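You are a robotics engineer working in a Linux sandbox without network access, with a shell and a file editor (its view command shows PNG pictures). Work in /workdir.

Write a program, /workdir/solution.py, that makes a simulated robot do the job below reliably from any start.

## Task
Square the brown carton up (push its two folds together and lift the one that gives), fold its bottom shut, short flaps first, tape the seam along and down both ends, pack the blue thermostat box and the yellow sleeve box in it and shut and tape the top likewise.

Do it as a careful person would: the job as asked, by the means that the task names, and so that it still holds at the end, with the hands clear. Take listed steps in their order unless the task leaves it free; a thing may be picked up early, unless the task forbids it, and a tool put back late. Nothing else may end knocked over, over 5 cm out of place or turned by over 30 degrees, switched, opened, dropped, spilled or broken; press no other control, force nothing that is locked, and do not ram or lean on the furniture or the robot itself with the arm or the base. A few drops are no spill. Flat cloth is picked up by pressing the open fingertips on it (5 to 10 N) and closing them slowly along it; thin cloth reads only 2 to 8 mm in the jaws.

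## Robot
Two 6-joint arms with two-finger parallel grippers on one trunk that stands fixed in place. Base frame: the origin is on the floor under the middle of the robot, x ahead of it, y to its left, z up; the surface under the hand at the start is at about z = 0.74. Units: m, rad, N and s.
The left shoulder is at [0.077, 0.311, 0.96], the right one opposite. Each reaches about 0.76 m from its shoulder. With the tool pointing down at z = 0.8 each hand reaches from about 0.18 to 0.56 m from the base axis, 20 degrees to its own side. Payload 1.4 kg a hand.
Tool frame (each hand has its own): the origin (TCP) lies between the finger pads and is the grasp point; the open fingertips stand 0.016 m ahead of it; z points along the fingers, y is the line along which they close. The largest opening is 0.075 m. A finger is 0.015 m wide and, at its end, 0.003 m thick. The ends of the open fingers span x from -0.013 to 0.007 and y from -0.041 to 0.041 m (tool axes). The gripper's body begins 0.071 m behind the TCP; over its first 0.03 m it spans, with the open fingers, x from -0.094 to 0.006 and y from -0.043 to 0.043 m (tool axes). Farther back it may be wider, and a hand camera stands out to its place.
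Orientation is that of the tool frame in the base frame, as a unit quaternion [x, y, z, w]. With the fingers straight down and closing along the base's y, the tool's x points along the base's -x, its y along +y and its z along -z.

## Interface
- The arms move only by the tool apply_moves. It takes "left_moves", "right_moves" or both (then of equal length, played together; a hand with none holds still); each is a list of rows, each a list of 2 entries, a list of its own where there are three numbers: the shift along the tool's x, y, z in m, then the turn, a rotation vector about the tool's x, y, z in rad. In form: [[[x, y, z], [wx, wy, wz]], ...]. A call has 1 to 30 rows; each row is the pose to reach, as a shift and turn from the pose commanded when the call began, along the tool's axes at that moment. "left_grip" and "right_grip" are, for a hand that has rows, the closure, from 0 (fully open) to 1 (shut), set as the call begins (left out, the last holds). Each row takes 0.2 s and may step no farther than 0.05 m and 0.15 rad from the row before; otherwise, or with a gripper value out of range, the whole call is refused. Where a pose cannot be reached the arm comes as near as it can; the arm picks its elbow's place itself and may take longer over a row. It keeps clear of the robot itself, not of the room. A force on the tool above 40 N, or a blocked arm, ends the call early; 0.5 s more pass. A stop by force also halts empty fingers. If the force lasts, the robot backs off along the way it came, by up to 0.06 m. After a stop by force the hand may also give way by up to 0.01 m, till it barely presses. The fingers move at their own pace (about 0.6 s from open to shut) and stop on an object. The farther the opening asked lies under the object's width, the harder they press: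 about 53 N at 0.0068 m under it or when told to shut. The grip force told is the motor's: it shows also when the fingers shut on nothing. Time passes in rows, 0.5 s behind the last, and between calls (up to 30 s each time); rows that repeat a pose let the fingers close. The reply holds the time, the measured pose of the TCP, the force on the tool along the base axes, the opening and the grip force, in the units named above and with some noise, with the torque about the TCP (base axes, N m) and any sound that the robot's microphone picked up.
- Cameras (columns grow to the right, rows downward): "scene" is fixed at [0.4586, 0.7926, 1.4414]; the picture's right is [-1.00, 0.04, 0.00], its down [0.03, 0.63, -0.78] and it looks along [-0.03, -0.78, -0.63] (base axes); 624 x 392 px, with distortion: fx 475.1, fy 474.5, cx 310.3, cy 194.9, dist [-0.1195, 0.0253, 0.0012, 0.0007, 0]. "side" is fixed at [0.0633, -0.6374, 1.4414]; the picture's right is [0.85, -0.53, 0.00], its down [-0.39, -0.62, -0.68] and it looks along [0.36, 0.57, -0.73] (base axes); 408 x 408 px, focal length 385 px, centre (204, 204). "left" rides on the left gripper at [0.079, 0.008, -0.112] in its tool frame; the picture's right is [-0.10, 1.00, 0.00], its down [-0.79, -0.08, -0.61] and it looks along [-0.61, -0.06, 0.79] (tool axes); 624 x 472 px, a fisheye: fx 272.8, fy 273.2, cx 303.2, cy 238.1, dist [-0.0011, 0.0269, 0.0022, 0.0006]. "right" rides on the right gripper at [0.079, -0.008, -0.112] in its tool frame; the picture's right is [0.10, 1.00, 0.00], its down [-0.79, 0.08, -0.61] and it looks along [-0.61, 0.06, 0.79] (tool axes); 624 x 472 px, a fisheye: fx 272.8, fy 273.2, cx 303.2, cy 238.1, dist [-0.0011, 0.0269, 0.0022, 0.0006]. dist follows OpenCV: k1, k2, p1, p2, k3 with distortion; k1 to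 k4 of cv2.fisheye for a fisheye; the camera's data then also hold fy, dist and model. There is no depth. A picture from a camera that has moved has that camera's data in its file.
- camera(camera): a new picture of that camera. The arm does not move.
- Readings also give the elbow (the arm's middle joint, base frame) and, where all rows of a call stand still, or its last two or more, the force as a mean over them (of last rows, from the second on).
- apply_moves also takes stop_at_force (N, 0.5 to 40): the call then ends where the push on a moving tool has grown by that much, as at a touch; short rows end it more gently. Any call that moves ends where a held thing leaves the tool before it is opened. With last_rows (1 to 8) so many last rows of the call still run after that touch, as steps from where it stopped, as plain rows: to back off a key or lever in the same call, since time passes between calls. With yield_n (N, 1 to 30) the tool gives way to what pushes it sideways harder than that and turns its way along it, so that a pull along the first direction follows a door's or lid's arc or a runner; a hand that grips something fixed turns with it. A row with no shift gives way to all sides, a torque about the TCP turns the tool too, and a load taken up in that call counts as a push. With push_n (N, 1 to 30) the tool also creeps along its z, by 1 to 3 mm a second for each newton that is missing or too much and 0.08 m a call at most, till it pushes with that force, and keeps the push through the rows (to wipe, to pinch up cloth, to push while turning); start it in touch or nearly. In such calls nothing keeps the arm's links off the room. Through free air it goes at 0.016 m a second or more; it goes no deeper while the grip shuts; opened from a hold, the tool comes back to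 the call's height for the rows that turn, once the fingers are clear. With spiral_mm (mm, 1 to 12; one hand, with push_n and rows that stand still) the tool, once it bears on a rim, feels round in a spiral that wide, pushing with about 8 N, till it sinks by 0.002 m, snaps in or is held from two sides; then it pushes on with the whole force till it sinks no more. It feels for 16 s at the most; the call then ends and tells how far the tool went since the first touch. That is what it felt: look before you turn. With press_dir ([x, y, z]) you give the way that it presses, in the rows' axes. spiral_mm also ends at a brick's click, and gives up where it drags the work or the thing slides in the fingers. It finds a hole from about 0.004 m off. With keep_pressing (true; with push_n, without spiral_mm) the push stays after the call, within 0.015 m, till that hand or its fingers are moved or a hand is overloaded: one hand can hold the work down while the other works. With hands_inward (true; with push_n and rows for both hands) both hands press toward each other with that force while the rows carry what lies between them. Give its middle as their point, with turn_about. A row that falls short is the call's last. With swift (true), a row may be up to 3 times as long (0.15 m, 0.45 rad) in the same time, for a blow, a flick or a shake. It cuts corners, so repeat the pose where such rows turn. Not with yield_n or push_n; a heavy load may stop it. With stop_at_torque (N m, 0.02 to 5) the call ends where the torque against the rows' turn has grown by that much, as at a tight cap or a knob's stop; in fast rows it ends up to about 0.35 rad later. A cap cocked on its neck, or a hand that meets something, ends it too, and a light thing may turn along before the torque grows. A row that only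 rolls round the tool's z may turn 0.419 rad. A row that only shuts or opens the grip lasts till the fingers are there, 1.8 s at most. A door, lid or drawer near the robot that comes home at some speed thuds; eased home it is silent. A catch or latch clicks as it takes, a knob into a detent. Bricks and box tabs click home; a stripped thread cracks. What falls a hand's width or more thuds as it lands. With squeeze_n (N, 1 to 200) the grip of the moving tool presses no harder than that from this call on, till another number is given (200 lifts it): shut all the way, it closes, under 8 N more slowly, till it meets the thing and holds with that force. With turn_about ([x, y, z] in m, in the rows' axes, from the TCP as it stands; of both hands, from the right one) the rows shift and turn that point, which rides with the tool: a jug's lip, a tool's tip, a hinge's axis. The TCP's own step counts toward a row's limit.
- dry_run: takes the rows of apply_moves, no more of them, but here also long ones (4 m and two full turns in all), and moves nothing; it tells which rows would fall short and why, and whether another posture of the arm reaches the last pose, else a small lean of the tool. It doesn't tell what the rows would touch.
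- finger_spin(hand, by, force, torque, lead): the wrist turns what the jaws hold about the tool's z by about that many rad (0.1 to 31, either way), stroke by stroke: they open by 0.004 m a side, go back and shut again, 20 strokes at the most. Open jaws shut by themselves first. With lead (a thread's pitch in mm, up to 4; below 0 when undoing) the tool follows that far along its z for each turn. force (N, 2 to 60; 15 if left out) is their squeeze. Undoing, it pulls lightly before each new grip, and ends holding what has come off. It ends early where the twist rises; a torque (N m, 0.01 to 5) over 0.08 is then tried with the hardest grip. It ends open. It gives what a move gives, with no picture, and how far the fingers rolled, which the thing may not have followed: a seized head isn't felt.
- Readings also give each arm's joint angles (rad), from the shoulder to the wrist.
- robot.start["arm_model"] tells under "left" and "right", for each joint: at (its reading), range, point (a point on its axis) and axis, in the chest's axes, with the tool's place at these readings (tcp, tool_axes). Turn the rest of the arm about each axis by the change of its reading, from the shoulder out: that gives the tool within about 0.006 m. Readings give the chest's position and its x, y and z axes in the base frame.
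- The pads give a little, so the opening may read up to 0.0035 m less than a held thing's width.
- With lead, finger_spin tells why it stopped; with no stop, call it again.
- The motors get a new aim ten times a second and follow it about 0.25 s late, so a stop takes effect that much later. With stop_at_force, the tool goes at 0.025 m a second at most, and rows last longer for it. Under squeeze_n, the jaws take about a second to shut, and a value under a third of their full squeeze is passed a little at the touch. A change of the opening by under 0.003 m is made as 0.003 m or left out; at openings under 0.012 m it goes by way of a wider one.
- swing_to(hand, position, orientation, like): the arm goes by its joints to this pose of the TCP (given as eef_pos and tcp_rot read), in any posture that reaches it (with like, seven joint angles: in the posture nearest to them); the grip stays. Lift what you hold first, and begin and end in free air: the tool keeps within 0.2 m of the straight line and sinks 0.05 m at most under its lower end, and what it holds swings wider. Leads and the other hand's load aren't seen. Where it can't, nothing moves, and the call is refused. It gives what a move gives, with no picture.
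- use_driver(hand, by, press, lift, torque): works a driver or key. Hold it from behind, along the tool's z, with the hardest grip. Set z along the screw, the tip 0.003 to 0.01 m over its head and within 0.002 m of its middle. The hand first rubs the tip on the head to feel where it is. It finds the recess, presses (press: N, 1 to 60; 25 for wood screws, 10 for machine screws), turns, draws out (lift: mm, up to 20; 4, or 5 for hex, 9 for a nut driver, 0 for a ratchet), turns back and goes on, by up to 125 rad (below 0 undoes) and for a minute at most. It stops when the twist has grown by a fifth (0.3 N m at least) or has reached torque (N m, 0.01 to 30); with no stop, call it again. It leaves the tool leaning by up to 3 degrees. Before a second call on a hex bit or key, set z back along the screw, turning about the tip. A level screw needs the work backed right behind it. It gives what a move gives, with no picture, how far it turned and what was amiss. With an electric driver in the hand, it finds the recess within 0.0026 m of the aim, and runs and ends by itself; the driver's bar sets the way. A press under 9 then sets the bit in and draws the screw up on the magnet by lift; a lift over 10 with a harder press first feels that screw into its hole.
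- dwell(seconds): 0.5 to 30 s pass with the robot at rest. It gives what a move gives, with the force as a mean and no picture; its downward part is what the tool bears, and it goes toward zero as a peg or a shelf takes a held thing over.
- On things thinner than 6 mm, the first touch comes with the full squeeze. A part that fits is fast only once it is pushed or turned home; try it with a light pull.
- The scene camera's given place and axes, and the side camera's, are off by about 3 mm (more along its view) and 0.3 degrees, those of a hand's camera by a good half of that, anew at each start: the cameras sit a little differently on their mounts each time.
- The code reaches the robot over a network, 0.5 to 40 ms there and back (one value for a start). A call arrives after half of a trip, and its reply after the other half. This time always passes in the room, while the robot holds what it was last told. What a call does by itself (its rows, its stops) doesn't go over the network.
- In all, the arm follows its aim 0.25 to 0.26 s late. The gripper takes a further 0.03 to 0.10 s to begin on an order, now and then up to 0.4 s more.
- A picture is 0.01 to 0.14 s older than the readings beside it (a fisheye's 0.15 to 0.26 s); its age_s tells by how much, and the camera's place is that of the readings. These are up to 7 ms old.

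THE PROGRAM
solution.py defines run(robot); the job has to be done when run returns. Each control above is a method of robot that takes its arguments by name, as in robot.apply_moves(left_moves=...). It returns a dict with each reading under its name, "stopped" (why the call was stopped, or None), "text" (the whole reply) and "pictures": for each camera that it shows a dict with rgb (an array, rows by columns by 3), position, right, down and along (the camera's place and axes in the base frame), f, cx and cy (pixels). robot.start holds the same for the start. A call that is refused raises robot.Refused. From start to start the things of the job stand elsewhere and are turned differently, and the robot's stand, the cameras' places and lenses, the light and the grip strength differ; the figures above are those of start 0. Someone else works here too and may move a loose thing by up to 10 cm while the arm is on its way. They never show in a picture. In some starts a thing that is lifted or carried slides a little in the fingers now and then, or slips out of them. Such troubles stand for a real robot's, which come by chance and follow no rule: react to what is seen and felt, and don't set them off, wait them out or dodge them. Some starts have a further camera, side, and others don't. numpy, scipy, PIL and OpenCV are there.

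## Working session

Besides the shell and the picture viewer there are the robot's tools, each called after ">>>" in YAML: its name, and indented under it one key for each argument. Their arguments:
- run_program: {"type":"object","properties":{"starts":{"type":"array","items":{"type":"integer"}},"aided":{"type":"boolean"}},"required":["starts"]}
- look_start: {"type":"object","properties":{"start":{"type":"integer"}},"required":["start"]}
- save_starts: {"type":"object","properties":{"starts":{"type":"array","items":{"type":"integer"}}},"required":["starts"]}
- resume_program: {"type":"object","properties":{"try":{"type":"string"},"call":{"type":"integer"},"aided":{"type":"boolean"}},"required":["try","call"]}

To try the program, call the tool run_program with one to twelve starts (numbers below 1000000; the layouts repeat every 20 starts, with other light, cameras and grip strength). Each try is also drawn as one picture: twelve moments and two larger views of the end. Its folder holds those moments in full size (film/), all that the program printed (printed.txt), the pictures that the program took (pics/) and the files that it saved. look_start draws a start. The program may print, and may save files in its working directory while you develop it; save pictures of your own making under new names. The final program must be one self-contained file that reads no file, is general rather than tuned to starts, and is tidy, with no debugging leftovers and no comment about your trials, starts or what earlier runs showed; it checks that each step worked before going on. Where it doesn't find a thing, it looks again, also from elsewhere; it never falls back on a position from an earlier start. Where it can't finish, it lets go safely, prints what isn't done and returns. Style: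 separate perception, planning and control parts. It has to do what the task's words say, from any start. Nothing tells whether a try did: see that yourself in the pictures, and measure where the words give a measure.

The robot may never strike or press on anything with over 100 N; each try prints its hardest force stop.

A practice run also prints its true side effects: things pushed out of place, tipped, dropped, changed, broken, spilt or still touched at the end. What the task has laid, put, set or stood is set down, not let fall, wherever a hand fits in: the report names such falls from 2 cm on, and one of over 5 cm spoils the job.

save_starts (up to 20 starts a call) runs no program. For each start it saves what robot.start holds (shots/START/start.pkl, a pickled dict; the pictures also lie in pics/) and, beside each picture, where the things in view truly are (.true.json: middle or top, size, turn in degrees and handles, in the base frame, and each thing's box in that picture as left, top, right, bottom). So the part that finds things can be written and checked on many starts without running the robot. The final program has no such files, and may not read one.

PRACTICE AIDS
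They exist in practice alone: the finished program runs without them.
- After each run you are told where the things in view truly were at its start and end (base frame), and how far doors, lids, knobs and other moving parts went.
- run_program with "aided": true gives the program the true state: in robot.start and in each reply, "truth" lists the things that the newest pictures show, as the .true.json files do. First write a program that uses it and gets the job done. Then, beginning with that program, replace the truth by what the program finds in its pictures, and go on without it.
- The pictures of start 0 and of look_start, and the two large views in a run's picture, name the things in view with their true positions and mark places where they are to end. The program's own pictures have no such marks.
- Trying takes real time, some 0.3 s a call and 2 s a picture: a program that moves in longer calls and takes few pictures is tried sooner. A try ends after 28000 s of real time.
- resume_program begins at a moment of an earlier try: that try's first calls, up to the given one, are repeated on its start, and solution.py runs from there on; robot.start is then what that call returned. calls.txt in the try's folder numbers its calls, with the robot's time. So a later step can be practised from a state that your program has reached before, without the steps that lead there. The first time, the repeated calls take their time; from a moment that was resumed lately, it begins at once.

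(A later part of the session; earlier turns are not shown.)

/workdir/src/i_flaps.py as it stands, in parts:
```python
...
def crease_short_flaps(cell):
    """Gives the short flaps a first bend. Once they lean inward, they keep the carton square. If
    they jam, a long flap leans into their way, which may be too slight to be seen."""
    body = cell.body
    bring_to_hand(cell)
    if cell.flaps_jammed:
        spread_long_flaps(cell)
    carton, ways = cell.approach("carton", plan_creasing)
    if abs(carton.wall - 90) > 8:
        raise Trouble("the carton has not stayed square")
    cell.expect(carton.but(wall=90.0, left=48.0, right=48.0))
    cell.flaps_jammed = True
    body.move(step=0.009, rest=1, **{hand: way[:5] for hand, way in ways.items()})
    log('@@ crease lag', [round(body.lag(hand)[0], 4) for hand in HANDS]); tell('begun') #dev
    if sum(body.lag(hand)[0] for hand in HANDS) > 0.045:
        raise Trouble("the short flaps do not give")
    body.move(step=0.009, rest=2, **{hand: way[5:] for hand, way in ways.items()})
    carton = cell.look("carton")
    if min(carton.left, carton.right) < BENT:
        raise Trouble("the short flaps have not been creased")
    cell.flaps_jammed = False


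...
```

>>> run_program:
  starts: [4024,4012,4018,4025,4013,4044,4010,4011,4014,4015]
  aided: true

```text
start 4024: the program ran to its end; ended at 973 s after 584 calls; force stops 0; side effects: none; picture: runs/118_start4024/film.png
truly, at the start (base frame, m): brown carton middle [0.314, -0.172, 0.742], turned -84.0 degrees; blue thermostat box middle [0.305, 0.028, 0.76], turned -161.0 degrees; brown carton inside top [0.27, -0.177, 0.818], turned -84.0 degrees; yellow sleeve box middle [0.371, 0.174, 0.76], turned 172.0 degrees; brown carton back wall middle [0.33, -0.321, 0.751], turned to 178.0 degrees (shut 90.0, open 0.0); brown carton left wall middle [0.311, -0.142, 0.748], turned to 2.0 degrees (shut 90.0, open 0.0); brown carton front bottom flap middle [0.226, -0.181, 0.742], turned to 0.0 degrees (shut 90.0, open 0.0); brown carton front top flap middle [0.403, -0.163, 0.742], turned to 0.0 degrees (shut 90.0, open 0.0); brown carton back bottom flap middle [0.241, -0.33, 0.751], turned to 0.0 degrees (shut 90.0, open 0.0); brown carton left bottom flap middle [0.227, -0.151, 0.748], turned to 0.0 degrees (shut 90.0, open 0.0); brown carton back top flap middle [0.418, -0.312, 0.751], turned to 0.0 degrees (shut 90.0, open 0.0); brown carton left top flap middle [0.396, -0.133, 0.748], turned to 0.0 degrees (shut 90.0, open 0.0); brown carton right wall middle [0.333, -0.351, 0.744], turned to 2.0 degrees (shut 90.0, open 0.0); brown carton right bottom flap middle [0.248, -0.36, 0.744], turned to -0.0 degrees (shut 90.0, open 0.0); brown carton right top flap middle [0.417, -0.342, 0.744], turned to -0.0 degrees (shut 90.0, open 0.0); leaflet middle [0.586, -0.114, 0.873], turned -89.0 degrees
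truly, at the end (base frame, m): brown carton middle [0.417, -0.097, 0.792], turned -55.0 degrees; red tape gun middle [0.366, -0.589, 0.769], turned -12.0 degrees; brown carton right top flap middle [0.393, -0.198, 0.839], turned to 89.9 degrees (shut 90.0, open 0.0); brown carton back top flap middle [0.323, -0.164, 0.843], turned to 90.2 degrees (shut 90.0, open 0.0); brown carton right wall middle [0.415, -0.229, 0.792], turned to 89.5 degrees (shut 90.0, open 0.0); brown carton back wall middle [0.291, -0.186, 0.792], turned to 90.5 degrees (shut 90.0, open 0.0); brown carton front top flap middle [0.386, -0.119, 0.843], turned to 90.0 degrees (shut 90.0, open 0.0); brown carton left top flap middle [0.315, -0.085, 0.839], turned to 89.9 degrees (shut 90.0, open 0.0)
truly, parts that move: brown carton back wall turns from 90 (shut) to 0 (open) degrees: 178 at the start, 49.7 to 178 on the way, 90.5 at the end; brown carton left wall turns from 90 (shut) to 0 (open) degrees: 2 at the start, 2 to 130.3 on the way, 89.5 at the end; brown carton front bottom flap turns from 90 (shut) to 0 (open) degrees: 0 at the start, -1.5 to 90 on the way, 90 at the end; brown carton front top flap turns from 90 (shut) to 0 (open) degrees: 0 at the start, -21 to 90 on the way, 90 at the end; brown carton back bottom flap turns from 90 (shut) to 0 (open) degrees: 0 at the start, -40.6 to 90 on the way, 90 at the end; brown carton left bottom flap turns from 90 (shut) to 0 (open) degrees: 0 at the start, 0 to 98.2 on the way, 89.7 at the end; brown carton back top flap turns from 90 (shut) to 0 (open) degrees: 0 at the start, 0 to 90.3 on the way, 90.2 at the end; brown carton left top flap turns from 90 (shut) to 0 (open) degrees: 0 at the start, -0.8 to 97.7 on the way, 89.9 at the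 end

start 4012: the program ran to its end; ended at 815 s after 451 calls; force stops 0; side effects: none; picture: runs/118_start4012/film.png
truly, at the start (base frame, m): brown carton middle [0.345, -0.226, 0.742], turned -102.0 degrees; blue thermostat box middle [0.278, 0.025, 0.76], turned 143.0 degrees; brown carton inside top [0.301, -0.217, 0.818], turned -102.0 degrees; yellow sleeve box middle [0.502, 0.158, 0.76], turned -85.0 degrees; brown carton back wall middle [0.315, -0.373, 0.751], turned to 178.0 degrees (shut 90.0, open 0.0); brown carton back top flap middle [0.402, -0.391, 0.751], turned to 0.0 degrees (shut 90.0, open 0.0); brown carton back bottom flap middle [0.228, -0.355, 0.751], turned to 0.0 degrees (shut 90.0, open 0.0); brown carton left wall middle [0.351, -0.196, 0.748], turned to 2.0 degrees (shut 90.0, open 0.0); brown carton front top flap middle [0.432, -0.244, 0.742], turned to 0.0 degrees (shut 90.0, open 0.0); brown carton left top flap middle [0.434, -0.213, 0.748], turned to 0.0 degrees (shut 90.0, open 0.0); brown carton front bottom flap middle [0.258, -0.208, 0.742], turned to 0.0 degrees (shut 90.0, open 0.0); brown carton left bottom flap middle [0.268, -0.179, 0.748], turned to 0.0 degrees (shut 90.0, open 0.0); leaflet middle [0.602, -0.258, 0.873], turned -105.0 degrees; red tape gun middle [0.454, -0.584, 0.769], turned -5.0 degrees
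truly, at the end (base frame, m): brown carton middle [0.453, -0.062, 0.792], turned -57.0 degrees; red tape gun middle [0.451, -0.586, 0.769], turned -5.0 degrees; brown carton right top flap middle [0.425, -0.162, 0.839], turned to 90.0 degrees (shut 90.0, open 0.0); brown carton back wall middle [0.324, -0.146, 0.792], turned to 90.4 degrees (shut 90.0, open 0.0); brown carton right wall middle [0.446, -0.194, 0.792], turned to 89.6 degrees (shut 90.0, open 0.0); brown carton back top flap middle [0.356, -0.126, 0.843], turned to 90.3 degrees (shut 90.0, open 0.0); leaflet middle [0.602, -0.259, 0.873], turned -105.0 degrees; brown carton back bottom flap middle [0.356, -0.126, 0.742], turned to 90.0 degrees (shut 90.0, open 0.0); brown carton front top flap middle [0.421, -0.083, 0.843], turned to 90.3 degrees (shut 90.0, open 0.0)
truly, parts that move: brown carton back wall turns from 90 (shut) to 0 (open) degrees: 178 at the start, 49.1 to 178 on the way, 90.4 at the end; brown carton back top flap turns from 90 (shut) to 0 (open) degrees: 0 at the start, 0 to 90.3 on the way, 90.3 at the end; brown carton back bottom flap turns from 90 (shut) to 0 (open) degrees: 0 at the start, -32.7 to 90.3 on the way, 90 at the end; brown carton left wall turns from 90 (shut) to 0 (open) degrees: 2 at the start, 2 to 130.9 on the way, 89.6 at the end; brown carton front top flap turns from 90 (shut) to 0 (open) degrees: 0 at the start, -16.1 to 90.3 on the way, 90.3 at the end; brown carton left top flap turns from 90 (shut) to 0 (open) degrees: 0 at the start, -0.3 to 98 on the way, 90 at the end; brown carton front bottom flap turns from 90 (shut) to 0 (open) degrees: 0 at the start, -0.9 to 90.3 on the way, 90 at the end; brown carton left bottom flap turns from 90 (shut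) to 0 (open) degrees: 0 at the start, 0 to 101.6 on the way, 89.7 at the end

start 4018: the program ran to its end; ended at 812 s after 463 calls; force stops 0; side effects: none; picture: runs/118_start4018/film.png
truly, at the start (base frame, m): brown carton middle [0.295, -0.155, 0.742], turned -90.0 degrees; blue thermostat box middle [0.447, 0.05, 0.76], turned -2.0 degrees; brown carton inside top [0.25, -0.155, 0.818], turned -90.0 degrees; yellow sleeve box middle [0.309, 0.179, 0.76], turned -102.0 degrees; brown carton left wall middle [0.295, -0.125, 0.748], turned to 2.0 degrees (shut 90.0, open 0.0); brown carton back wall middle [0.295, -0.305, 0.751], turned to 178.0 degrees (shut 90.0, open 0.0); brown carton front top flap middle [0.384, -0.155, 0.742], turned to 0.0 degrees (shut 90.0, open 0.0); brown carton left top flap middle [0.38, -0.125, 0.748], turned to 0.0 degrees (shut 90.0, open 0.0); brown carton back top flap middle [0.384, -0.305, 0.751], turned to 0.0 degrees (shut 90.0, open 0.0); brown carton right wall middle [0.295, -0.335, 0.744], turned to 2.0 degrees (shut 90.0, open 0.0); brown carton right top flap middle [0.38, -0.335, 0.744], turned to -0.0 degrees (shut 90.0, open 0.0); brown carton front bottom flap middle [0.206, -0.155, 0.742], turned to 0.0 degrees (shut 90.0, open 0.0); brown carton left bottom flap middle [0.21, -0.125, 0.748], turned to 0.0 degrees (shut 90.0, open 0.0); brown carton back bottom flap middle [0.206, -0.305, 0.751], turned to 0.0 degrees (shut 90.0, open 0.0); brown carton right bottom flap middle [0.21, -0.335, 0.744], turned to -0.0 degrees (shut 90.0, open 0.0); leaflet middle [0.669, -0.25, 0.873], turned -90.0 degrees
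truly, at the end (base frame, m): brown carton middle [0.455, -0.058, 0.792], turned -53.0 degrees; red tape gun middle [0.327, -0.6, 0.769], turned 9.0 degrees; brown carton back wall middle [0.334, -0.152, 0.792], turned to 90.5 degrees (shut 90.0, open 0.0); brown carton right top flap middle [0.436, -0.16, 0.839], turned to 89.7 degrees (shut 90.0, open 0.0); brown carton back top flap middle [0.364, -0.129, 0.843], turned to 90.0 degrees (shut 90.0, open 0.0); brown carton right wall middle [0.459, -0.19, 0.792], turned to 89.5 degrees (shut 90.0, open 0.0); brown carton back bottom flap middle [0.364, -0.129, 0.742], turned to 90.0 degrees (shut 90.0, open 0.0)
truly, parts that move: brown carton left wall turns from 90 (shut) to 0 (open) degrees: 2 at the start, 2 to 131.5 on the way, 89.5 at the end; brown carton back wall turns from 90 (shut) to 0 (open) degrees: 178 at the start, 48.5 to 178 on the way, 90.5 at the end; brown carton front top flap turns from 90 (shut) to 0 (open) degrees: 0 at the start, -22 to 87.9 on the way, 87.9 at the end; brown carton left top flap turns from 90 (shut) to 0 (open) degrees: 0 at the start, -0.1 to 97.9 on the way, 89.7 at the end; brown carton back top flap turns from 90 (shut) to 0 (open) degrees: 0 at the start, 0 to 90.1 on the way, 90 at the end; brown carton right wall turns from 90 (shut) to 0 (open) degrees: 2 at the start, 2 to 131.5 on the way, 89.5 at the end; brown carton right top flap turns from 90 (shut) to 0 (open) degrees: -0 at the start, -0 to 93.7 on the way, 89.7 at the end; brown carton front bottom flap turns from 90 (shut) to 0 (open) degrees: 0 at the start, -1.5 to 90.1 on the way, 90 at the end

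start 4025: the program ran to its end; ended at 762 s after 421 calls; force stops 0; side effects: none; picture: runs/118_start4025/film.png
truly, at the start (base frame, m): brown carton middle [0.305, -0.254, 0.742], turned -86.0 degrees; blue thermostat box middle [0.45, -0.064, 0.76], turned 109.0 degrees; brown carton inside top [0.261, -0.257, 0.818], turned -86.0 degrees; yellow sleeve box middle [0.444, 0.124, 0.76], turned 3.0 degrees; brown carton left wall middle [0.303, -0.224, 0.748], turned to 2.0 degrees (shut 90.0, open 0.0); brown carton back wall middle [0.316, -0.403, 0.751], turned to 178.0 degrees (shut 90.0, open 0.0); brown carton front top flap middle [0.394, -0.247, 0.742], turned to 0.0 degrees (shut 90.0, open 0.0); brown carton left top flap middle [0.388, -0.217, 0.748], turned to 0.0 degrees (shut 90.0, open 0.0); brown carton back top flap middle [0.405, -0.397, 0.751], turned to 0.0 degrees (shut 90.0, open 0.0); brown carton left bottom flap middle [0.218, -0.23, 0.748], turned to 0.0 degrees (shut 90.0, open 0.0); brown carton front bottom flap middle [0.217, -0.26, 0.742], turned to 0.0 degrees (shut 90.0, open 0.0); brown carton back bottom flap middle [0.228, -0.41, 0.751], turned to 0.0 degrees (shut 90.0, open 0.0); leaflet middle [0.653, -0.277, 0.873], turned -96.0 degrees; red tape gun middle [0.374, -0.629, 0.769], turned 21.0 degrees
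truly, at the end (base frame, m): brown carton middle [0.449, -0.062, 0.792], turned -55.0 degrees; red tape gun middle [0.374, -0.631, 0.769], turned 20.0 degrees; brown carton right top flap middle [0.425, -0.163, 0.839], turned to 89.7 degrees (shut 90.0, open 0.0); brown carton back wall middle [0.323, -0.152, 0.792], turned to 90.4 degrees (shut 90.0, open 0.0); brown carton back top flap middle [0.355, -0.13, 0.843], turned to 90.0 degrees (shut 90.0, open 0.0); brown carton right wall middle [0.447, -0.194, 0.792], turned to 89.6 degrees (shut 90.0, open 0.0); brown carton back bottom flap middle [0.355, -0.13, 0.742], turned to 90.0 degrees (shut 90.0, open 0.0); brown carton front top flap middle [0.417, -0.084, 0.843], turned to 90.0 degrees (shut 90.0, open 0.0)
truly, parts that move: brown carton left wall turns from 90 (shut) to 0 (open) degrees: 2 at the start, 2 to 130.3 on the way, 89.6 at the end; brown carton back wall turns from 90 (shut) to 0 (open) degrees: 178 at the start, 49.7 to 178 on the way, 90.4 at the end; brown carton front top flap turns from 90 (shut) to 0 (open) degrees: 0 at the start, -19.1 to 90 on the way, 90 at the end; brown carton left top flap turns from 90 (shut) to 0 (open) degrees: 0 at the start, 0 to 97.8 on the way, 89.7 at the end; brown carton back top flap turns from 90 (shut) to 0 (open) degrees: 0 at the start, 0 to 90 on the way, 90 at the end; brown carton left bottom flap turns from 90 (shut) to 0 (open) degrees: 0 at the start, 0 to 99.7 on the way, 89.7 at the end; brown carton front bottom flap turns from 90 (shut) to 0 (open) degrees: 0 at the start, -1.5 to 90.2 on the way, 90 at the end; brown carton back bottom flap turns from 90 (shut) to 0 (open) degrees: 0 at the start, -22.3 to 90.2 on the way, 90 at the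 end

start 4013: the program ran to its end; ended at 804 s after 457 calls; force stops 0; side effects: none; picture: runs/118_start4013/film.png
truly, at the start (base frame, m): brown carton middle [0.288, -0.223, 0.742], turned -65.0 degrees; blue thermostat box middle [0.458, -0.011, 0.76], turned -38.0 degrees; brown carton inside top [0.248, -0.242, 0.818], turned -65.0 degrees; yellow sleeve box middle [0.304, 0.138, 0.76], turned -156.0 degrees; brown carton left wall middle [0.275, -0.195, 0.748], turned to 2.0 degrees (shut 90.0, open 0.0); brown carton left bottom flap middle [0.199, -0.232, 0.748], turned to 0.0 degrees (shut 90.0, open 0.0); brown carton front bottom flap middle [0.208, -0.261, 0.742], turned to 0.0 degrees (shut 90.0, open 0.0); brown carton back wall middle [0.353, -0.358, 0.751], turned to 178.0 degrees (shut 90.0, open 0.0); brown carton left top flap middle [0.352, -0.159, 0.748], turned to 0.0 degrees (shut 90.0, open 0.0); brown carton front top flap middle [0.369, -0.184, 0.742], turned to 0.0 degrees (shut 90.0, open 0.0); brown carton back bottom flap middle [0.273, -0.396, 0.751], turned to 0.0 degrees (shut 90.0, open 0.0); brown carton back top flap middle [0.433, -0.32, 0.751], turned to 0.0 degrees (shut 90.0, open 0.0); brown carton right bottom flap middle [0.289, -0.422, 0.744], turned to -0.0 degrees (shut 90.0, open 0.0); leaflet middle [0.685, -0.221, 0.873], turned -91.0 degrees; red tape gun middle [0.463, -0.631, 0.769], turned 15.0 degrees
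truly, at the end (base frame, m): brown carton middle [0.48, -0.062, 0.792], turned -60.0 degrees; red tape gun middle [0.462, -0.632, 0.769], turned 15.0 degrees; brown carton right top flap middle [0.448, -0.16, 0.839], turned to 90.0 degrees (shut 90.0, open 0.0); brown carton back wall middle [0.348, -0.14, 0.792], turned to 90.4 degrees (shut 90.0, open 0.0); brown carton right wall middle [0.468, -0.193, 0.792], turned to 89.6 degrees (shut 90.0, open 0.0); brown carton back top flap middle [0.381, -0.12, 0.843], turned to 90.3 degrees (shut 90.0, open 0.0); brown carton right bottom flap middle [0.448, -0.16, 0.745], turned to 89.7 degrees (shut 90.0, open 0.0)
truly, parts that move: brown carton left wall turns from 90 (shut) to 0 (open) degrees: 2 at the start, 2 to 132.3 on the way, 89.6 at the end; brown carton left bottom flap turns from 90 (shut) to 0 (open) degrees: 0 at the start, 0 to 102.5 on the way, 89.7 at the end; brown carton front bottom flap turns from 90 (shut) to 0 (open) degrees: 0 at the start, -1.5 to 90.3 on the way, 90 at the end; brown carton back wall turns from 90 (shut) to 0 (open) degrees: 178 at the start, 47.7 to 178 on the way, 90.4 at the end; brown carton left top flap turns from 90 (shut) to 0 (open) degrees: 0 at the start, 0 to 98 on the way, 90 at the end; brown carton front top flap turns from 90 (shut) to 0 (open) degrees: 0 at the start, -0.7 to 90.3 on the way, 90.3 at the end; brown carton back bottom flap turns from 90 (shut) to 0 (open) degrees: 0 at the start, -22.3 to 90.3 on the way, 90 at the end; brown carton back top flap turns from 90 (shut) to 0 (open) degrees: 0 at the start, -0.6 to 90.3 on the way, 90.3 at the end

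start 4044: the program ran to its end; ended at 824 s after 476 calls; force stops 0; side effects: none; picture: runs/118_start4044/film.png
truly, at the start (base frame, m): brown carton middle [0.314, -0.172, 0.742], turned -84.0 degrees; blue thermostat box middle [0.305, 0.028, 0.76], turned -161.0 degrees; brown carton inside top [0.27, -0.177, 0.818], turned -84.0 degrees; yellow sleeve box middle [0.371, 0.174, 0.76], turned 172.0 degrees; brown carton left wall middle [0.311, -0.142, 0.748], turned to 2.0 degrees (shut 90.0, open 0.0); brown carton left top flap middle [0.396, -0.133, 0.748], turned to 0.0 degrees (shut 90.0, open 0.0); brown carton front top flap middle [0.403, -0.163, 0.742], turned to 0.0 degrees (shut 90.0, open 0.0); brown carton back wall middle [0.33, -0.321, 0.751], turned to 178.0 degrees (shut 90.0, open 0.0); brown carton left bottom flap middle [0.227, -0.151, 0.748], turned to 0.0 degrees (shut 90.0, open 0.0); brown carton front bottom flap middle [0.226, -0.181, 0.742], turned to 0.0 degrees (shut 90.0, open 0.0); brown carton back top flap middle [0.418, -0.312, 0.751], turned to 0.0 degrees (shut 90.0, open 0.0); brown carton right wall middle [0.333, -0.351, 0.744], turned to 2.0 degrees (shut 90.0, open 0.0); brown carton back bottom flap middle [0.241, -0.33, 0.751], turned to 0.0 degrees (shut 90.0, open 0.0); brown carton right bottom flap middle [0.248, -0.36, 0.744], turned to -0.0 degrees (shut 90.0, open 0.0); leaflet middle [0.586, -0.114, 0.873], turned -89.0 degrees; red tape gun middle [0.371, -0.587, 0.769], turned -12.0 degrees
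truly, at the end (base frame, m): brown carton middle [0.431, -0.099, 0.792], turned -59.0 degrees; red tape gun middle [0.369, -0.587, 0.769], turned -11.0 degrees; brown carton right top flap middle [0.401, -0.198, 0.839], turned to 90.0 degrees (shut 90.0, open 0.0); brown carton right wall middle [0.42, -0.231, 0.792], turned to 89.5 degrees (shut 90.0, open 0.0); brown carton back top flap middle [0.333, -0.159, 0.843], turned to 90.3 degrees (shut 90.0, open 0.0); brown carton back wall middle [0.3, -0.179, 0.792], turned to 90.5 degrees (shut 90.0, open 0.0); brown carton front top flap middle [0.399, -0.119, 0.843], turned to 90.3 degrees (shut 90.0, open 0.0)
truly, parts that move: brown carton left wall turns from 90 (shut) to 0 (open) degrees: 2 at the start, 2 to 131.4 on the way, 89.5 at the end; brown carton left top flap turns from 90 (shut) to 0 (open) degrees: 0 at the start, -0.4 to 98 on the way, 90 at the end; brown carton front top flap turns from 90 (shut) to 0 (open) degrees: 0 at the start, -1.4 to 90.3 on the way, 90.3 at the end; brown carton back wall turns from 90 (shut) to 0 (open) degrees: 178 at the start, 48.6 to 178 on the way, 90.5 at the end; brown carton left bottom flap turns from 90 (shut) to 0 (open) degrees: 0 at the start, 0 to 101.6 on the way, 89.7 at the end; brown carton front bottom flap turns from 90 (shut) to 0 (open) degrees: 0 at the start, -1.5 to 90.3 on the way, 90 at the end; brown carton back top flap turns from 90 (shut) to 0 (open) degrees: 0 at the start, 0 to 90.3 on the way, 90.3 at the end; brown carton right wall turns from 90 (shut) to 0 (open) degrees: 2 at the start, 2 to 131.4 on the way, 89.5 at the end

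start 4010: the program ran to its end; ended at 832 s after 473 calls; force stops 0; side effects: none; picture: runs/118_start4010/film.png
truly, at the start (base frame, m): brown carton middle [0.343, -0.192, 0.742], turned -74.0 degrees; blue thermostat box middle [0.449, 0.044, 0.76], turned -178.0 degrees; brown carton inside top [0.3, -0.204, 0.818], turned -74.0 degrees; yellow sleeve box middle [0.391, 0.171, 0.76], turned 54.0 degrees; brown carton left wall middle [0.335, -0.163, 0.748], turned to 2.0 degrees (shut 90.0, open 0.0); brown carton left bottom flap middle [0.253, -0.186, 0.748], turned to 0.0 degrees (shut 90.0, open 0.0); brown carton left top flap middle [0.417, -0.14, 0.748], turned to 0.0 degrees (shut 90.0, open 0.0); brown carton front bottom flap middle [0.257, -0.216, 0.742], turned to 0.0 degrees (shut 90.0, open 0.0); brown carton front top flap middle [0.428, -0.168, 0.742], turned to 0.0 degrees (shut 90.0, open 0.0); brown carton back wall middle [0.383, -0.337, 0.751], turned to 178.0 degrees (shut 90.0, open 0.0); brown carton back bottom flap middle [0.298, -0.36, 0.751], turned to 0.0 degrees (shut 90.0, open 0.0); brown carton back top flap middle [0.469, -0.313, 0.751], turned to 0.0 degrees (shut 90.0, open 0.0); brown carton right bottom flap middle [0.309, -0.388, 0.744], turned to -0.0 degrees (shut 90.0, open 0.0); red tape gun middle [0.386, -0.523, 0.769], turned 19.0 degrees; leaflet middle [0.71, -0.196, 0.873], turned -93.0 degrees
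truly, at the end (base frame, m): brown carton middle [0.452, -0.057, 0.792], turned -54.0 degrees; red tape gun middle [0.388, -0.524, 0.769], turned 19.0 degrees; brown carton right top flap middle [0.429, -0.158, 0.839], turned to 90.0 degrees (shut 90.0, open 0.0); brown carton back wall middle [0.327, -0.147, 0.792], turned to 90.5 degrees (shut 90.0, open 0.0); brown carton back top flap middle [0.358, -0.125, 0.843], turned to 90.3 degrees (shut 90.0, open 0.0); brown carton right wall middle [0.452, -0.189, 0.792], turned to 89.5 degrees (shut 90.0, open 0.0); brown carton back bottom flap middle [0.358, -0.125, 0.742], turned to 90.0 degrees (shut 90.0, open 0.0); brown carton front top flap middle [0.421, -0.079, 0.843], turned to 90.3 degrees (shut 90.0, open 0.0)
truly, parts that move: brown carton left wall turns from 90 (shut) to 0 (open) degrees: 2 at the start, 2 to 131.4 on the way, 89.5 at the end; brown carton left bottom flap turns from 90 (shut) to 0 (open) degrees: 0 at the start, 0 to 101.9 on the way, 89.7 at the end; brown carton left top flap turns from 90 (shut) to 0 (open) degrees: 0 at the start, 0 to 97.9 on the way, 90 at the end; brown carton front bottom flap turns from 90 (shut) to 0 (open) degrees: 0 at the start, -1.5 to 90.3 on the way, 90 at the end; brown carton front top flap turns from 90 (shut) to 0 (open) degrees: 0 at the start, -22.1 to 90.3 on the way, 90.3 at the end; brown carton back wall turns from 90 (shut) to 0 (open) degrees: 178 at the start, 48.6 to 178 on the way, 90.5 at the end; brown carton back bottom flap turns from 90 (shut) to 0 (open) degrees: 0 at the start, -21.8 to 90.3 on the way, 90 at the end; brown carton back top flap turns from 90 (shut) to 0 (open) degrees: 0 at the start, 0 to 90.3 on the way, 90.3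 at the end

start 4011: the program ran to its end; ended at 825 s after 463 calls; force stops 0; side effects: none; picture: runs/118_start4011/film.png
truly, at the start (base frame, m): brown carton middle [0.465, -0.143, 0.742], turned -101.0 degrees; blue thermostat box middle [0.558, 0.046, 0.76], turned -148.0 degrees; brown carton inside top [0.422, -0.134, 0.818], turned -101.0 degrees; yellow sleeve box middle [0.498, 0.218, 0.76], turned 41.0 degrees; brown carton front bottom flap middle [0.378, -0.126, 0.742], turned to 0.0 degrees (shut 90.0, open 0.0); brown carton left bottom flap middle [0.388, -0.097, 0.748], turned to 0.0 degrees (shut 90.0, open 0.0); brown carton back bottom flap middle [0.35, -0.273, 0.751], turned to 0.0 degrees (shut 90.0, open 0.0); brown carton left wall middle [0.471, -0.113, 0.748], turned to 2.0 degrees (shut 90.0, open 0.0); brown carton back wall middle [0.437, -0.29, 0.751], turned to 178.0 degrees (shut 90.0, open 0.0); brown carton right bottom flap middle [0.348, -0.303, 0.744], turned to -0.0 degrees (shut 90.0, open 0.0); brown carton right wall middle [0.431, -0.32, 0.744], turned to 2.0 degrees (shut 90.0, open 0.0); brown carton front top flap middle [0.553, -0.159, 0.742], turned to 0.0 degrees (shut 90.0, open 0.0); brown carton left top flap middle [0.554, -0.129, 0.748], turned to 0.0 degrees (shut 90.0, open 0.0); brown carton back top flap middle [0.524, -0.307, 0.751], turned to 0.0 degrees (shut 90.0, open 0.0); brown carton right top flap middle [0.515, -0.335, 0.744], turned to -0.0 degrees (shut 90.0, open 0.0); leaflet middle [0.769, -0.25, 0.873], turned -90.0 degrees
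truly, at the end (base frame, m): brown carton middle [0.453, -0.064, 0.792], turned -57.0 degrees; red tape gun middle [0.431, -0.593, 0.769], turned 11.0 degrees; brown carton right top flap middle [0.426, -0.164, 0.839], turned to 90.0 degrees (shut 90.0, open 0.0); brown carton right wall middle [0.447, -0.196, 0.792], turned to 89.6 degrees (shut 90.0, open 0.0); brown carton back top flap middle [0.357, -0.128, 0.843], turned to 90.3 degrees (shut 90.0, open 0.0); brown carton back wall middle [0.325, -0.148, 0.792], turned to 90.4 degrees (shut 90.0, open 0.0); brown carton back bottom flap middle [0.357, -0.128, 0.742], turned to 90.0 degrees (shut 90.0, open 0.0); brown carton front top flap middle [0.421, -0.085, 0.843], turned to 90.3 degrees (shut 90.0, open 0.0)
truly, parts that move: brown carton front bottom flap turns from 90 (shut) to 0 (open) degrees: 0 at the start, 0 to 90.3 on the way, 90 at the end; brown carton left bottom flap turns from 90 (shut) to 0 (open) degrees: 0 at the start, 0 to 102.6 on the way, 89.7 at the end; brown carton back bottom flap turns from 90 (shut) to 0 (open) degrees: 0 at the start, -24.4 to 90.3 on the way, 90 at the end; brown carton left wall turns from 90 (shut) to 0 (open) degrees: 2 at the start, 2 to 132.3 on the way, 89.6 at the end; brown carton back wall turns from 90 (shut) to 0 (open) degrees: 178 at the start, 47.7 to 178 on the way, 90.4 at the end; brown carton right bottom flap turns from 90 (shut) to 0 (open) degrees: -0 at the start, -0 to 98.3 on the way, 89.7 at the end; brown carton right wall turns from 90 (shut) to 0 (open) degrees: 2 at the start, 2 to 132.3 on the way, 89.6 at the end; brown carton front top flap turns from 90 (shut) to 0 (open) degrees: 0 at the start, -15.4 to 90.3 on the way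, 90.3 at the end

start 4014: the program ran to its end; ended at 852 s after 485 calls; force stops 0; side effects: none; picture: runs/118_start4014/film.png
truly, at the start (base frame, m): brown carton middle [0.445, -0.255, 0.742], turned -90.0 degrees; blue thermostat box middle [0.468, -0.081, 0.76], turned -20.0 degrees; brown carton inside top [0.4, -0.255, 0.818], turned -90.0 degrees; yellow sleeve box middle [0.517, 0.081, 0.76], turned -88.0 degrees; brown carton back bottom flap middle [0.356, -0.405, 0.751], turned to 0.0 degrees (shut 90.0, open 0.0); brown carton right bottom flap middle [0.36, -0.435, 0.744], turned to -0.0 degrees (shut 90.0, open 0.0); brown carton front bottom flap middle [0.356, -0.255, 0.742], turned to 0.0 degrees (shut 90.0, open 0.0); brown carton left bottom flap middle [0.36, -0.225, 0.748], turned to 0.0 degrees (shut 90.0, open 0.0); brown carton back wall middle [0.445, -0.405, 0.751], turned to 178.0 degrees (shut 90.0, open 0.0); brown carton right wall middle [0.445, -0.435, 0.744], turned to 2.0 degrees (shut 90.0, open 0.0); brown carton left wall middle [0.445, -0.225, 0.748], turned to 2.0 degrees (shut 90.0, open 0.0); brown carton back top flap middle [0.534, -0.405, 0.751], turned to 0.0 degrees (shut 90.0, open 0.0); brown carton right top flap middle [0.53, -0.435, 0.744], turned to -0.0 degrees (shut 90.0, open 0.0); brown carton front top flap middle [0.534, -0.255, 0.742], turned to 0.0 degrees (shut 90.0, open 0.0); brown carton left top flap middle [0.53, -0.225, 0.748], turned to 0.0 degrees (shut 90.0, open 0.0); red tape gun middle [0.484, -0.691, 0.769], turned 10.0 degrees
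truly, at the end (base frame, m): brown carton middle [0.445, -0.063, 0.792], turned -56.0 degrees; brown carton right top flap middle [0.419, -0.163, 0.839], turned to 89.9 degrees (shut 90.0, open 0.0); brown carton back wall middle [0.317, -0.149, 0.792], turned to 90.4 degrees (shut 90.0, open 0.0); brown carton back top flap middle [0.349, -0.128, 0.843], turned to 90.2 degrees (shut 90.0, open 0.0); brown carton right wall middle [0.44, -0.195, 0.792], turned to 89.6 degrees (shut 90.0, open 0.0); red tape gun middle [0.469, -0.683, 0.769], turned 4.0 degrees; brown carton back bottom flap middle [0.349, -0.128, 0.742], turned to 90.0 degrees (shut 90.0, open 0.0); brown carton front top flap middle [0.413, -0.084, 0.843], turned to 90.0 degrees (shut 90.0, open 0.0)
truly, parts that move: brown carton back bottom flap turns from 90 (shut) to 0 (open) degrees: 0 at the start, -21.4 to 90.3 on the way, 90 at the end; brown carton right bottom flap turns from 90 (shut) to 0 (open) degrees: -0 at the start, -0 to 100 on the way, 89.7 at the end; brown carton front bottom flap turns from 90 (shut) to 0 (open) degrees: 0 at the start, -0.4 to 90.3 on the way, 90 at the end; brown carton left bottom flap turns from 90 (shut) to 0 (open) degrees: 0 at the start, 0 to 104.6 on the way, 89.7 at the end; brown carton back wall turns from 90 (shut) to 0 (open) degrees: 178 at the start, 45.7 to 178 on the way, 90.4 at the end; brown carton right wall turns from 90 (shut) to 0 (open) degrees: 2 at the start, 2 to 134.3 on the way, 89.6 at the end; brown carton left wall turns from 90 (shut) to 0 (open) degrees: 2 at the start, 2 to 134.3 on the way, 89.6 at the end; brown carton back top flap turns from 90 (shut) to 0 (open) degrees: 0 at the start, -0.2 to 90.3 on the way,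 90.2 at the end

start 4015: the program ran to its end; ended at 815 s after 447 calls; force stops 0; side effects: none; picture: runs/118_start4015/film.png
truly, at the start (base frame, m): brown carton middle [0.47, -0.241, 0.742], turned -89.0 degrees; blue thermostat box middle [0.514, -0.06, 0.76], turned 163.0 degrees; brown carton inside top [0.425, -0.242, 0.818], turned -89.0 degrees; yellow sleeve box middle [0.422, 0.086, 0.76], turned -17.0 degrees; brown carton left bottom flap middle [0.384, -0.212, 0.748], turned to 0.0 degrees (shut 90.0, open 0.0); brown carton front bottom flap middle [0.381, -0.242, 0.742], turned to 0.0 degrees (shut 90.0, open 0.0); brown carton left wall middle [0.469, -0.211, 0.748], turned to 2.0 degrees (shut 90.0, open 0.0); brown carton back bottom flap middle [0.383, -0.392, 0.751], turned to 0.0 degrees (shut 90.0, open 0.0); brown carton right bottom flap middle [0.388, -0.422, 0.744], turned to -0.0 degrees (shut 90.0, open 0.0); brown carton back wall middle [0.472, -0.391, 0.751], turned to 178.0 degrees (shut 90.0, open 0.0); brown carton left top flap middle [0.554, -0.209, 0.748], turned to 0.0 degrees (shut 90.0, open 0.0); brown carton right wall middle [0.473, -0.421, 0.744], turned to 2.0 degrees (shut 90.0, open 0.0); brown carton front top flap middle [0.559, -0.239, 0.742], turned to 0.0 degrees (shut 90.0, open 0.0); brown carton back top flap middle [0.561, -0.389, 0.751], turned to 0.0 degrees (shut 90.0, open 0.0); leaflet middle [0.72, -0.27, 0.873], turned -94.0 degrees; red tape gun middle [0.46, -0.589, 0.769], turned -2.0 degrees
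truly, at the end (base frame, m): brown carton middle [0.455, -0.059, 0.792], turned -54.0 degrees; red tape gun middle [0.457, -0.586, 0.769], turned -3.0 degrees; brown carton back wall middle [0.331, -0.15, 0.792], turned to 90.4 degrees (shut 90.0, open 0.0); brown carton right top flap middle [0.433, -0.16, 0.839], turned to 90.0 degrees (shut 90.0, open 0.0); brown carton back top flap middle [0.362, -0.128, 0.843], turned to 90.3 degrees (shut 90.0, open 0.0); brown carton right wall middle [0.456, -0.191, 0.792], turned to 89.6 degrees (shut 90.0, open 0.0); brown carton back bottom flap middle [0.362, -0.128, 0.742], turned to 90.0 degrees (shut 90.0, open 0.0); brown carton front top flap middle [0.424, -0.081, 0.843], turned to 90.3 degrees (shut 90.0, open 0.0)
truly, parts that move: brown carton left bottom flap turns from 90 (shut) to 0 (open) degrees: 0 at the start, 0 to 104.2 on the way, 89.7 at the end; brown carton front bottom flap turns from 90 (shut) to 0 (open) degrees: 0 at the start, -1.5 to 90.3 on the way, 90 at the end; brown carton left wall turns from 90 (shut) to 0 (open) degrees: 2 at the start, 2 to 132.2 on the way, 89.6 at the end; brown carton back bottom flap turns from 90 (shut) to 0 (open) degrees: 0 at the start, -21.5 to 90.3 on the way, 90 at the end; brown carton right bottom flap turns from 90 (shut) to 0 (open) degrees: -0 at the start, -0 to 99.9 on the way, 89.7 at the end; brown carton back wall turns from 90 (shut) to 0 (open) degrees: 178 at the start, 47.8 to 178 on the way, 90.4 at the end; brown carton left top flap turns from 90 (shut) to 0 (open) degrees: 0 at the start, 0 to 98.2 on the way, 90 at the end; brown carton right wall turns from 90 (shut) to 0 (open) degrees: 2 at the start, 2 to 132.2 on the way, 89.6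 at the end
```

```bash
cd /workdir && dev/lf runs/118_start*; dev/sm 118; grep -h -A1 'crease lag' runs/118_start*/log.txt | grep lag | tr '\n' ' ' | sed 's/@@ crease lag//g'; dev/ends runs/118_start*
```

```text
118_start4010 L10 leaf 0.710 -0.196 -93 tops b1.3 f0.0 l0.1 r0.6 | e[-1.  4.  5.] 2.0d F[-3. -1.  2.] w0.003  -82.0 90 bbf=5 ftf=3 lw=73 rw=73
118_start4011 L11 leaf 0.769 -0.250 -90 tops b1.3 f-0.6 l0.2 r1.0 | e[1. 3. 5.] 1.4d F[-5. -2.  4.] w0.003  -82.0 90 bbf=3 lw=75 rw=75
118_start4012 L12 leaf 0.602 -0.258 -105 tops b1.3 f-0.3 l-0.3 r1.3 | e[-4.  0.  3.] 1.2d F[-6. -3.  3.] w0.003  -81.0 90 bbf=3 lw=74 rw=74
118_start4013 L13 leaf 0.685 -0.221 -91 tops b1.3 f-0.5 l0.3 r0.4 | e[1. 3. 5.] 1.3d F[-6. -3.  1.] w0.003  -82.0 90 bbf=4 lw=74 rw=74
118_start4014 L14 leaf 0.819 -0.350 -90 tops b1.2 f-1.2 l0.3 r0.1 | e[-3.  4.  3.] 1.1d F[-5. -2.  3.] w0.003  -83.0 90 bbf=4 lw=75 rw=75
118_start4015 L15 leaf 0.720 -0.270 -94 tops b1.2 f-0.4 l0.1 r0.7 | e[2. 4. 3.] 1.3d F[-6. -3.  0.] w0.003  -82.0 90 bbf=5 lw=74 rw=74
118_start4018 L18 leaf 0.669 -0.250 -90 tops b1.2 f-0.3 l-0.1 r1.2 | e[-2.  1.  6.] 1.3d F[-4. -4.  6.] w0.003  -82.0 93 bbf=6 btf=4 lw=73 rw=73
118_start4024 L4 leaf 0.586 -0.114 -89 MOVED(step 6) [ 8. -1.] tops b1.3 f0.1 l-0.7 r1.3 | e[-4.  2.  4.] 1.0d F[-6. -3.  3.] w0.003  -82.0 90 bbf=4 lw=74 rw=74
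118_start4025 L5 leaf 0.653 -0.277 -96 tops b1.3 f-0.5 l0.2 r1.2 | e[-1.  3.  3.] 1.0d F[-5. -3. -0.] w0.003  -82.0 90 bbf=4 lw=75 rw=75
118_start4044 L4 leaf 0.586 -0.114 -89 MOVED(step 6) [ 8. -1.] tops b1.3 f-1.3 l-0.3 r1.3 | e[-1.  3.  5.] 1.0d F[-6. -3.  2.] w0.003  -81.0 90 bbf=4 lw=71 rw=71
start4010:
 s3 [61] TEXT ['stopped in row 5 (left hand): the held thing left the tool
 s3 [61] !! retry a move stopped: stopped in row 5 (left hand): the held thing left the tool
start4011:
start4012:
start4013:
start4014:
 s3 [55] !! retry the arms have no room to move the blue thermostat box
start4015:
start4018:
 s6 [154] !! retry the carton does not stay square
start4024:
 s11 [302] TEXT ['stopped in row 6 (left hand): the held thing left the tool
 s11 [302] !! retry a move stopped: stopped in row 6 (left hand): the held thing left the tool
 s11 [325] !! retry the blue thermostat box has slid in the fingers
 s11 [347] !! retry the blue thermostat box has slid in the fingers
 s11 [369] !! retry the blue thermostat box has slid in the fingers
 s11 [391] !! retry the blue thermostat box has slid in the fingers
start4025:
start4044:
 s14 [437] TEXT ['stopped in row 4 (right hand): the held thing left the tool
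 s14 [437] !! retry a move stopped: stopped in row 4 (right hand): the held thing left the tool
 [0.0228, 0.0124]  [0.0219, 0.0112]  [0.0198, 0.013]  [0.0201, 0.0098]  [0.0187, 0.011]  [0.0187, 0.0126]  [0.0201, 0.0123]  [0.0191, 0.0122]  [0.0176, 0.01]  [0.0183, 0.0089]  [0.0195, 0.0122]  [0.0188, 0.0135]  [0.0188, 0.0122]  [0.017, 0.0136]  [0.0196, 0.0118]  [0.0191, 0.0107]  [0.0197, 0.0109]  [0.018, 0.0122]  [0.0207, 0.0123]  [0.0189, 0.0137] 
```

```bash
cd /workdir && awk '/== step 11/,/== step 12/' runs/118_start4024/log.txt | grep -vE '^choose' | grep -E 'blue|!!|TEXT|w0.0[345]' | cut -c1-190 | head -60
```

```text
# [298] fit47 blue t q=1.00 sc12/12 le68/68 x=0.494 y=0.206 yaw=0 sd2.4 err [-1.  0.  0.] yaw -0.9 tilt 0
 [300] t=522 l [0.493 0.206 0.77 ] e[-0.  0.  2.] 0.4d F[ 0. -0.  3.] w0.053
 [301] t=524 l [0.494 0.206 0.801] e[ 1. -1. -5.] 0.4d F[ 2.  0. -5.] w0.053
 [302] t=526 l [0.452 0.15  0.943] e[ 92. 163. -39.] 41.6d F[-8.  3. -4.] w0.037
   TEXT ['stopped in row 6 (left hand): the held thing left the tool; the commanded pose is now the measured one']
!! retry a move stopped: stopped in row 6 (left hand): the held thing left the tool; the commanded pose is now the measured one
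# [314] fit49 blue t q=0.60 le25/37 sc8/18 si0/0 x=0.451 y=0.143 yaw=-27 sd3.1 err [ -5.  -7. -20.] yaw 9.0 tilt 18
# [318] fit50 blue t q=0.63 sc2/3 le37/59 x=0.454 y=0.148 yaw=-35 sd2.6 err [ -2.  -2. -20.] yaw 0.8 tilt 18
# [321] fit51 blue t q=0.63 sc3/4 le38/61 x=0.456 y=0.154 yaw=-40 sd2.5 err [  0.   4. -20.] yaw -4.3 tilt 18
 [323] t=551 l [0.455 0.154 0.767] e[-1. -0. -2.] 0.6d F[ 5. -3.  2.] w0.054
 [324] t=552 l [0.456 0.152 0.8  ] e[-0. -2. -7.] 0.8d F[ 2. -2. -6.] w0.054
 [325] t=556 l [ 0.362 -0.012  0.977] e[-0.  1. -6.] 0.6d F[ 6. -6. -0.] w0.054
# [329] fit53 blue t q=1.00 le47/47 x=0.003 y=-0.001 z=0.013 yaw=177 pitch=-19 sd1.2 err [ 2. -3. -4.] yaw -0.7 tilt 4
!! retry the blue thermostat box has slid in the fingers
 [330] t=558 l [ 0.361 -0.012  0.974] e[-1.  1. -5.] 0.7d F[ 5. -5. -1.] w0.054
 [332] t=563 l [0.458 0.15  0.806] e[ 2. -4. -0.] 1.0d F[-0.  0. -1.] w0.053
# [333] fit54 blue t q=1.00 le46/46 x=0.004 y=-0.000 z=0.017 yaw=180 pitch=-17 sd1.2 err [ 0. -1. -7.] yaw -0.0 tilt 15
 [334] t=565 l [0.456 0.15  0.771] e[ 0. -4.  1.] 0.9d F[-2.  0.  2.] w0.053
 [335] t=566 l [0.456 0.151 0.77 ] e[-0. -3.  1.] 0.8d F[-5.  2.  4.] w0.053
# [339] fit55 blue t q=0.65 sc4/5 le38/60 x=0.459 y=0.154 yaw=-44 sd2.4 err [  1.   3. -20.] yaw -2.6 tilt 18
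# [343] fit56 blue t q=0.68 sc4/5 le40/60 x=0.458 y=0.153 yaw=-43 sd2.5 err [  0.   2. -20.] yaw -2.0 tilt 18
 [345] t=580 l [0.458 0.152 0.771] e[ 0. -1.  2.] 0.4d F[-4.  2.  1.] w0.053
 [346] t=581 l [0.458 0.152 0.804] e[ 0. -1. -2.] 0.5d F[ 1. -0. -5.] w0.053
 [347] t=587 l [ 0.358 -0.014  0.978] e[-3. -1. -4.] 0.9d F[ 1. -2. -4.] w0.053
# [351] fit58 blue t q=0.98 le46/47 x=0.004 y=-0.000 z=0.017 yaw=178 pitch=-19 sd1.2 err [ 3. -2. -4.] yaw 0.2 tilt 5
!! retry the blue thermostat box has slid in the fingers
 [352] t=589 l [ 0.357 -0.015  0.978] e[-3. -1. -3.] 0.6d F[ 5. -3. -0.] w0.053
 [354] t=593 l [0.46  0.153 0.809] e[ 2. -1.  3.] 0.7d F[ 0. -1. -1.] w0.053
# [355] fit59 blue t q=0.98 le46/47 x=0.005 y=-0.000 z=0.017 yaw=178 pitch=-19 sd1.3 err [ 0. -0. -7.] yaw 0.1 tilt 18
 [356] t=595 l [0.459 0.153 0.774] e[ 2. -1.  3.] 0.6d F[-1.  0. -0.] w0.053
 [357] t=596 l [0.459 0.153 0.771] e[ 1. -0.  2.] 0.6d F[-5.  1.  0.] w0.053
# [361] fit60 blue t q=0.68 sc5/5 le39/60 x=0.460 y=0.153 yaw=-45 sd2.5 err [  0.   2. -20.] yaw -2.6 tilt 18
# [365] fit61 blue t q=0.69 sc5/5 le39/59 x=0.461 y=0.153 yaw=-44 sd2.5 err [  1.   2. -20.] yaw -2.3 tilt 18
 [367] t=610 l [0.46  0.154 0.769] e[-1.  1.  1.] 0.2d F[ 2. -2.  1.] w0.054
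 [368] t=612 l [0.462 0.152 0.802] e[ 1. -1. -4.] 0.4d F[ 0.  1. -5.] w0.054
 [369] t=617 l [ 0.36  -0.012  0.981] e[-2.  1. -2.] 0.6d F[-6.  5. -5.] w0.054
# [373] fit63 blue t q=1.00 le47/47 x=0.004 y=-0.001 z=0.016 yaw=178 pitch=-19 sd1.2 err [ 3. -2. -5.] yaw -0.4 tilt 4
!! retry the blue thermostat box has slid in the fingers
 [374] t=618 l [ 0.358 -0.01   0.979] e[-2.  2. -3.] 0.7d F[ 7. -6. -0.] w0.054
 [376] t=623 l [0.463 0.152 0.803] e[ 3. -1. -3.] 0.9d F[ 2. -1. -1.] w0.054
# [377] fit64 blue t q=0.98 le47/48 x=0.004 y=-0.000 z=0.016 yaw=178 pitch=-19 sd1.2 err [ 0. -1. -7.] yaw 0.1 tilt 17
 [378] t=625 l [0.462 0.153 0.77 ] e[ 2. -0. -1.] 0.8d F[-1. -0.  0.] w0.054
 [379] t=626 l [0.462 0.152 0.769] e[ 2. -1.  0.] 0.7d F[-5.  2.  2.] w0.054
# [383] fit65 blue t q=0.68 sc4/4 le41/62 x=0.465 y=0.154 yaw=-45 sd2.4 err [  2.   3. -19.] yaw -2.4 tilt 17
# [387] fit66 blue t q=0.69 sc4/4 le40/60 x=0.464 y=0.154 yaw=-45 sd2.4 err [  1.   3. -19.] yaw -1.8 tilt 17
 [389] t=640 l [0.465 0.154 0.77 ] e[ 1. -1.  1.] 0.5d F[-6.  4.  0.] w0.053
 [390] t=642 l [0.464 0.153 0.8  ] e[ 1. -1. -5.] 0.5d F[ 0. -0. -5.] w0.053
 [391] t=648 l [ 0.359 -0.01   0.981] e[-2.  3. -2.] 0.6d F[-2.  2. -4.] w0.053
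# [395] fit68 blue t q=1.00 le45/45 x=0.004 y=-0.000 z=0.016 yaw=179 pitch=-18 sd1.2 err [ 2. -3. -4.] yaw 0.0 tilt 3
!! retry the blue thermostat box has slid in the fingers
 [396] t=649 l [ 0.358 -0.01   0.979] e[-2.  1. -3.] 0.6d F[ 5. -5. -1.] w0.053
 [398] t=656 l [0.462 0.153 0.804] e[-1. -1. -1.] 0.3d F[ 1. -1. -2.] w0.053
# [399] fit69 blue t q=1.00 le46/46 x=0.004 y=-0.000 z=0.017 yaw=178 pitch=-18 sd1.2 err [ 1.  0. -7.] yaw 0.1 tilt 17
 [400] t=658 l [0.464 0.154 0.771] e[ 1. -1.  0.] 0.3d F[-2.  1. -1.] w0.053
 [401] t=658 l [0.464 0.153 0.77 ] e[ 1. -1.  1.] 0.4d F[-7.  3. -0.] w0.053
# [405] fit70 blue t q=0.98 sc3/4 le60/60 x=0.462 y=0.155 yaw=-42 sd2.5 err [-1.  1.  0.] yaw -0.5 tilt 0
# [409] fit71 blue t q=0.98 sc3/4 le59/59 x=0.461 y=0.155 yaw=-42 sd2.5 err [-2.  1.  0.] yaw -0.5 tilt 0
 [411] t=672 l [0.461 0.155 0.771] e[-0.  0.  2.] 0.2d F[ 1. -1.  3.] w0.053
 [412] t=674 l [0.463 0.155 0.803] e[ 2. -1. -3.] 0.5d F[ 6. -2. -4.] w0.053
 [413] t=678 l [ 0.36  -0.014  0.982] e[-1. -1. -0.] 0.8d F[ 2. -2. -2.] w0.053
```

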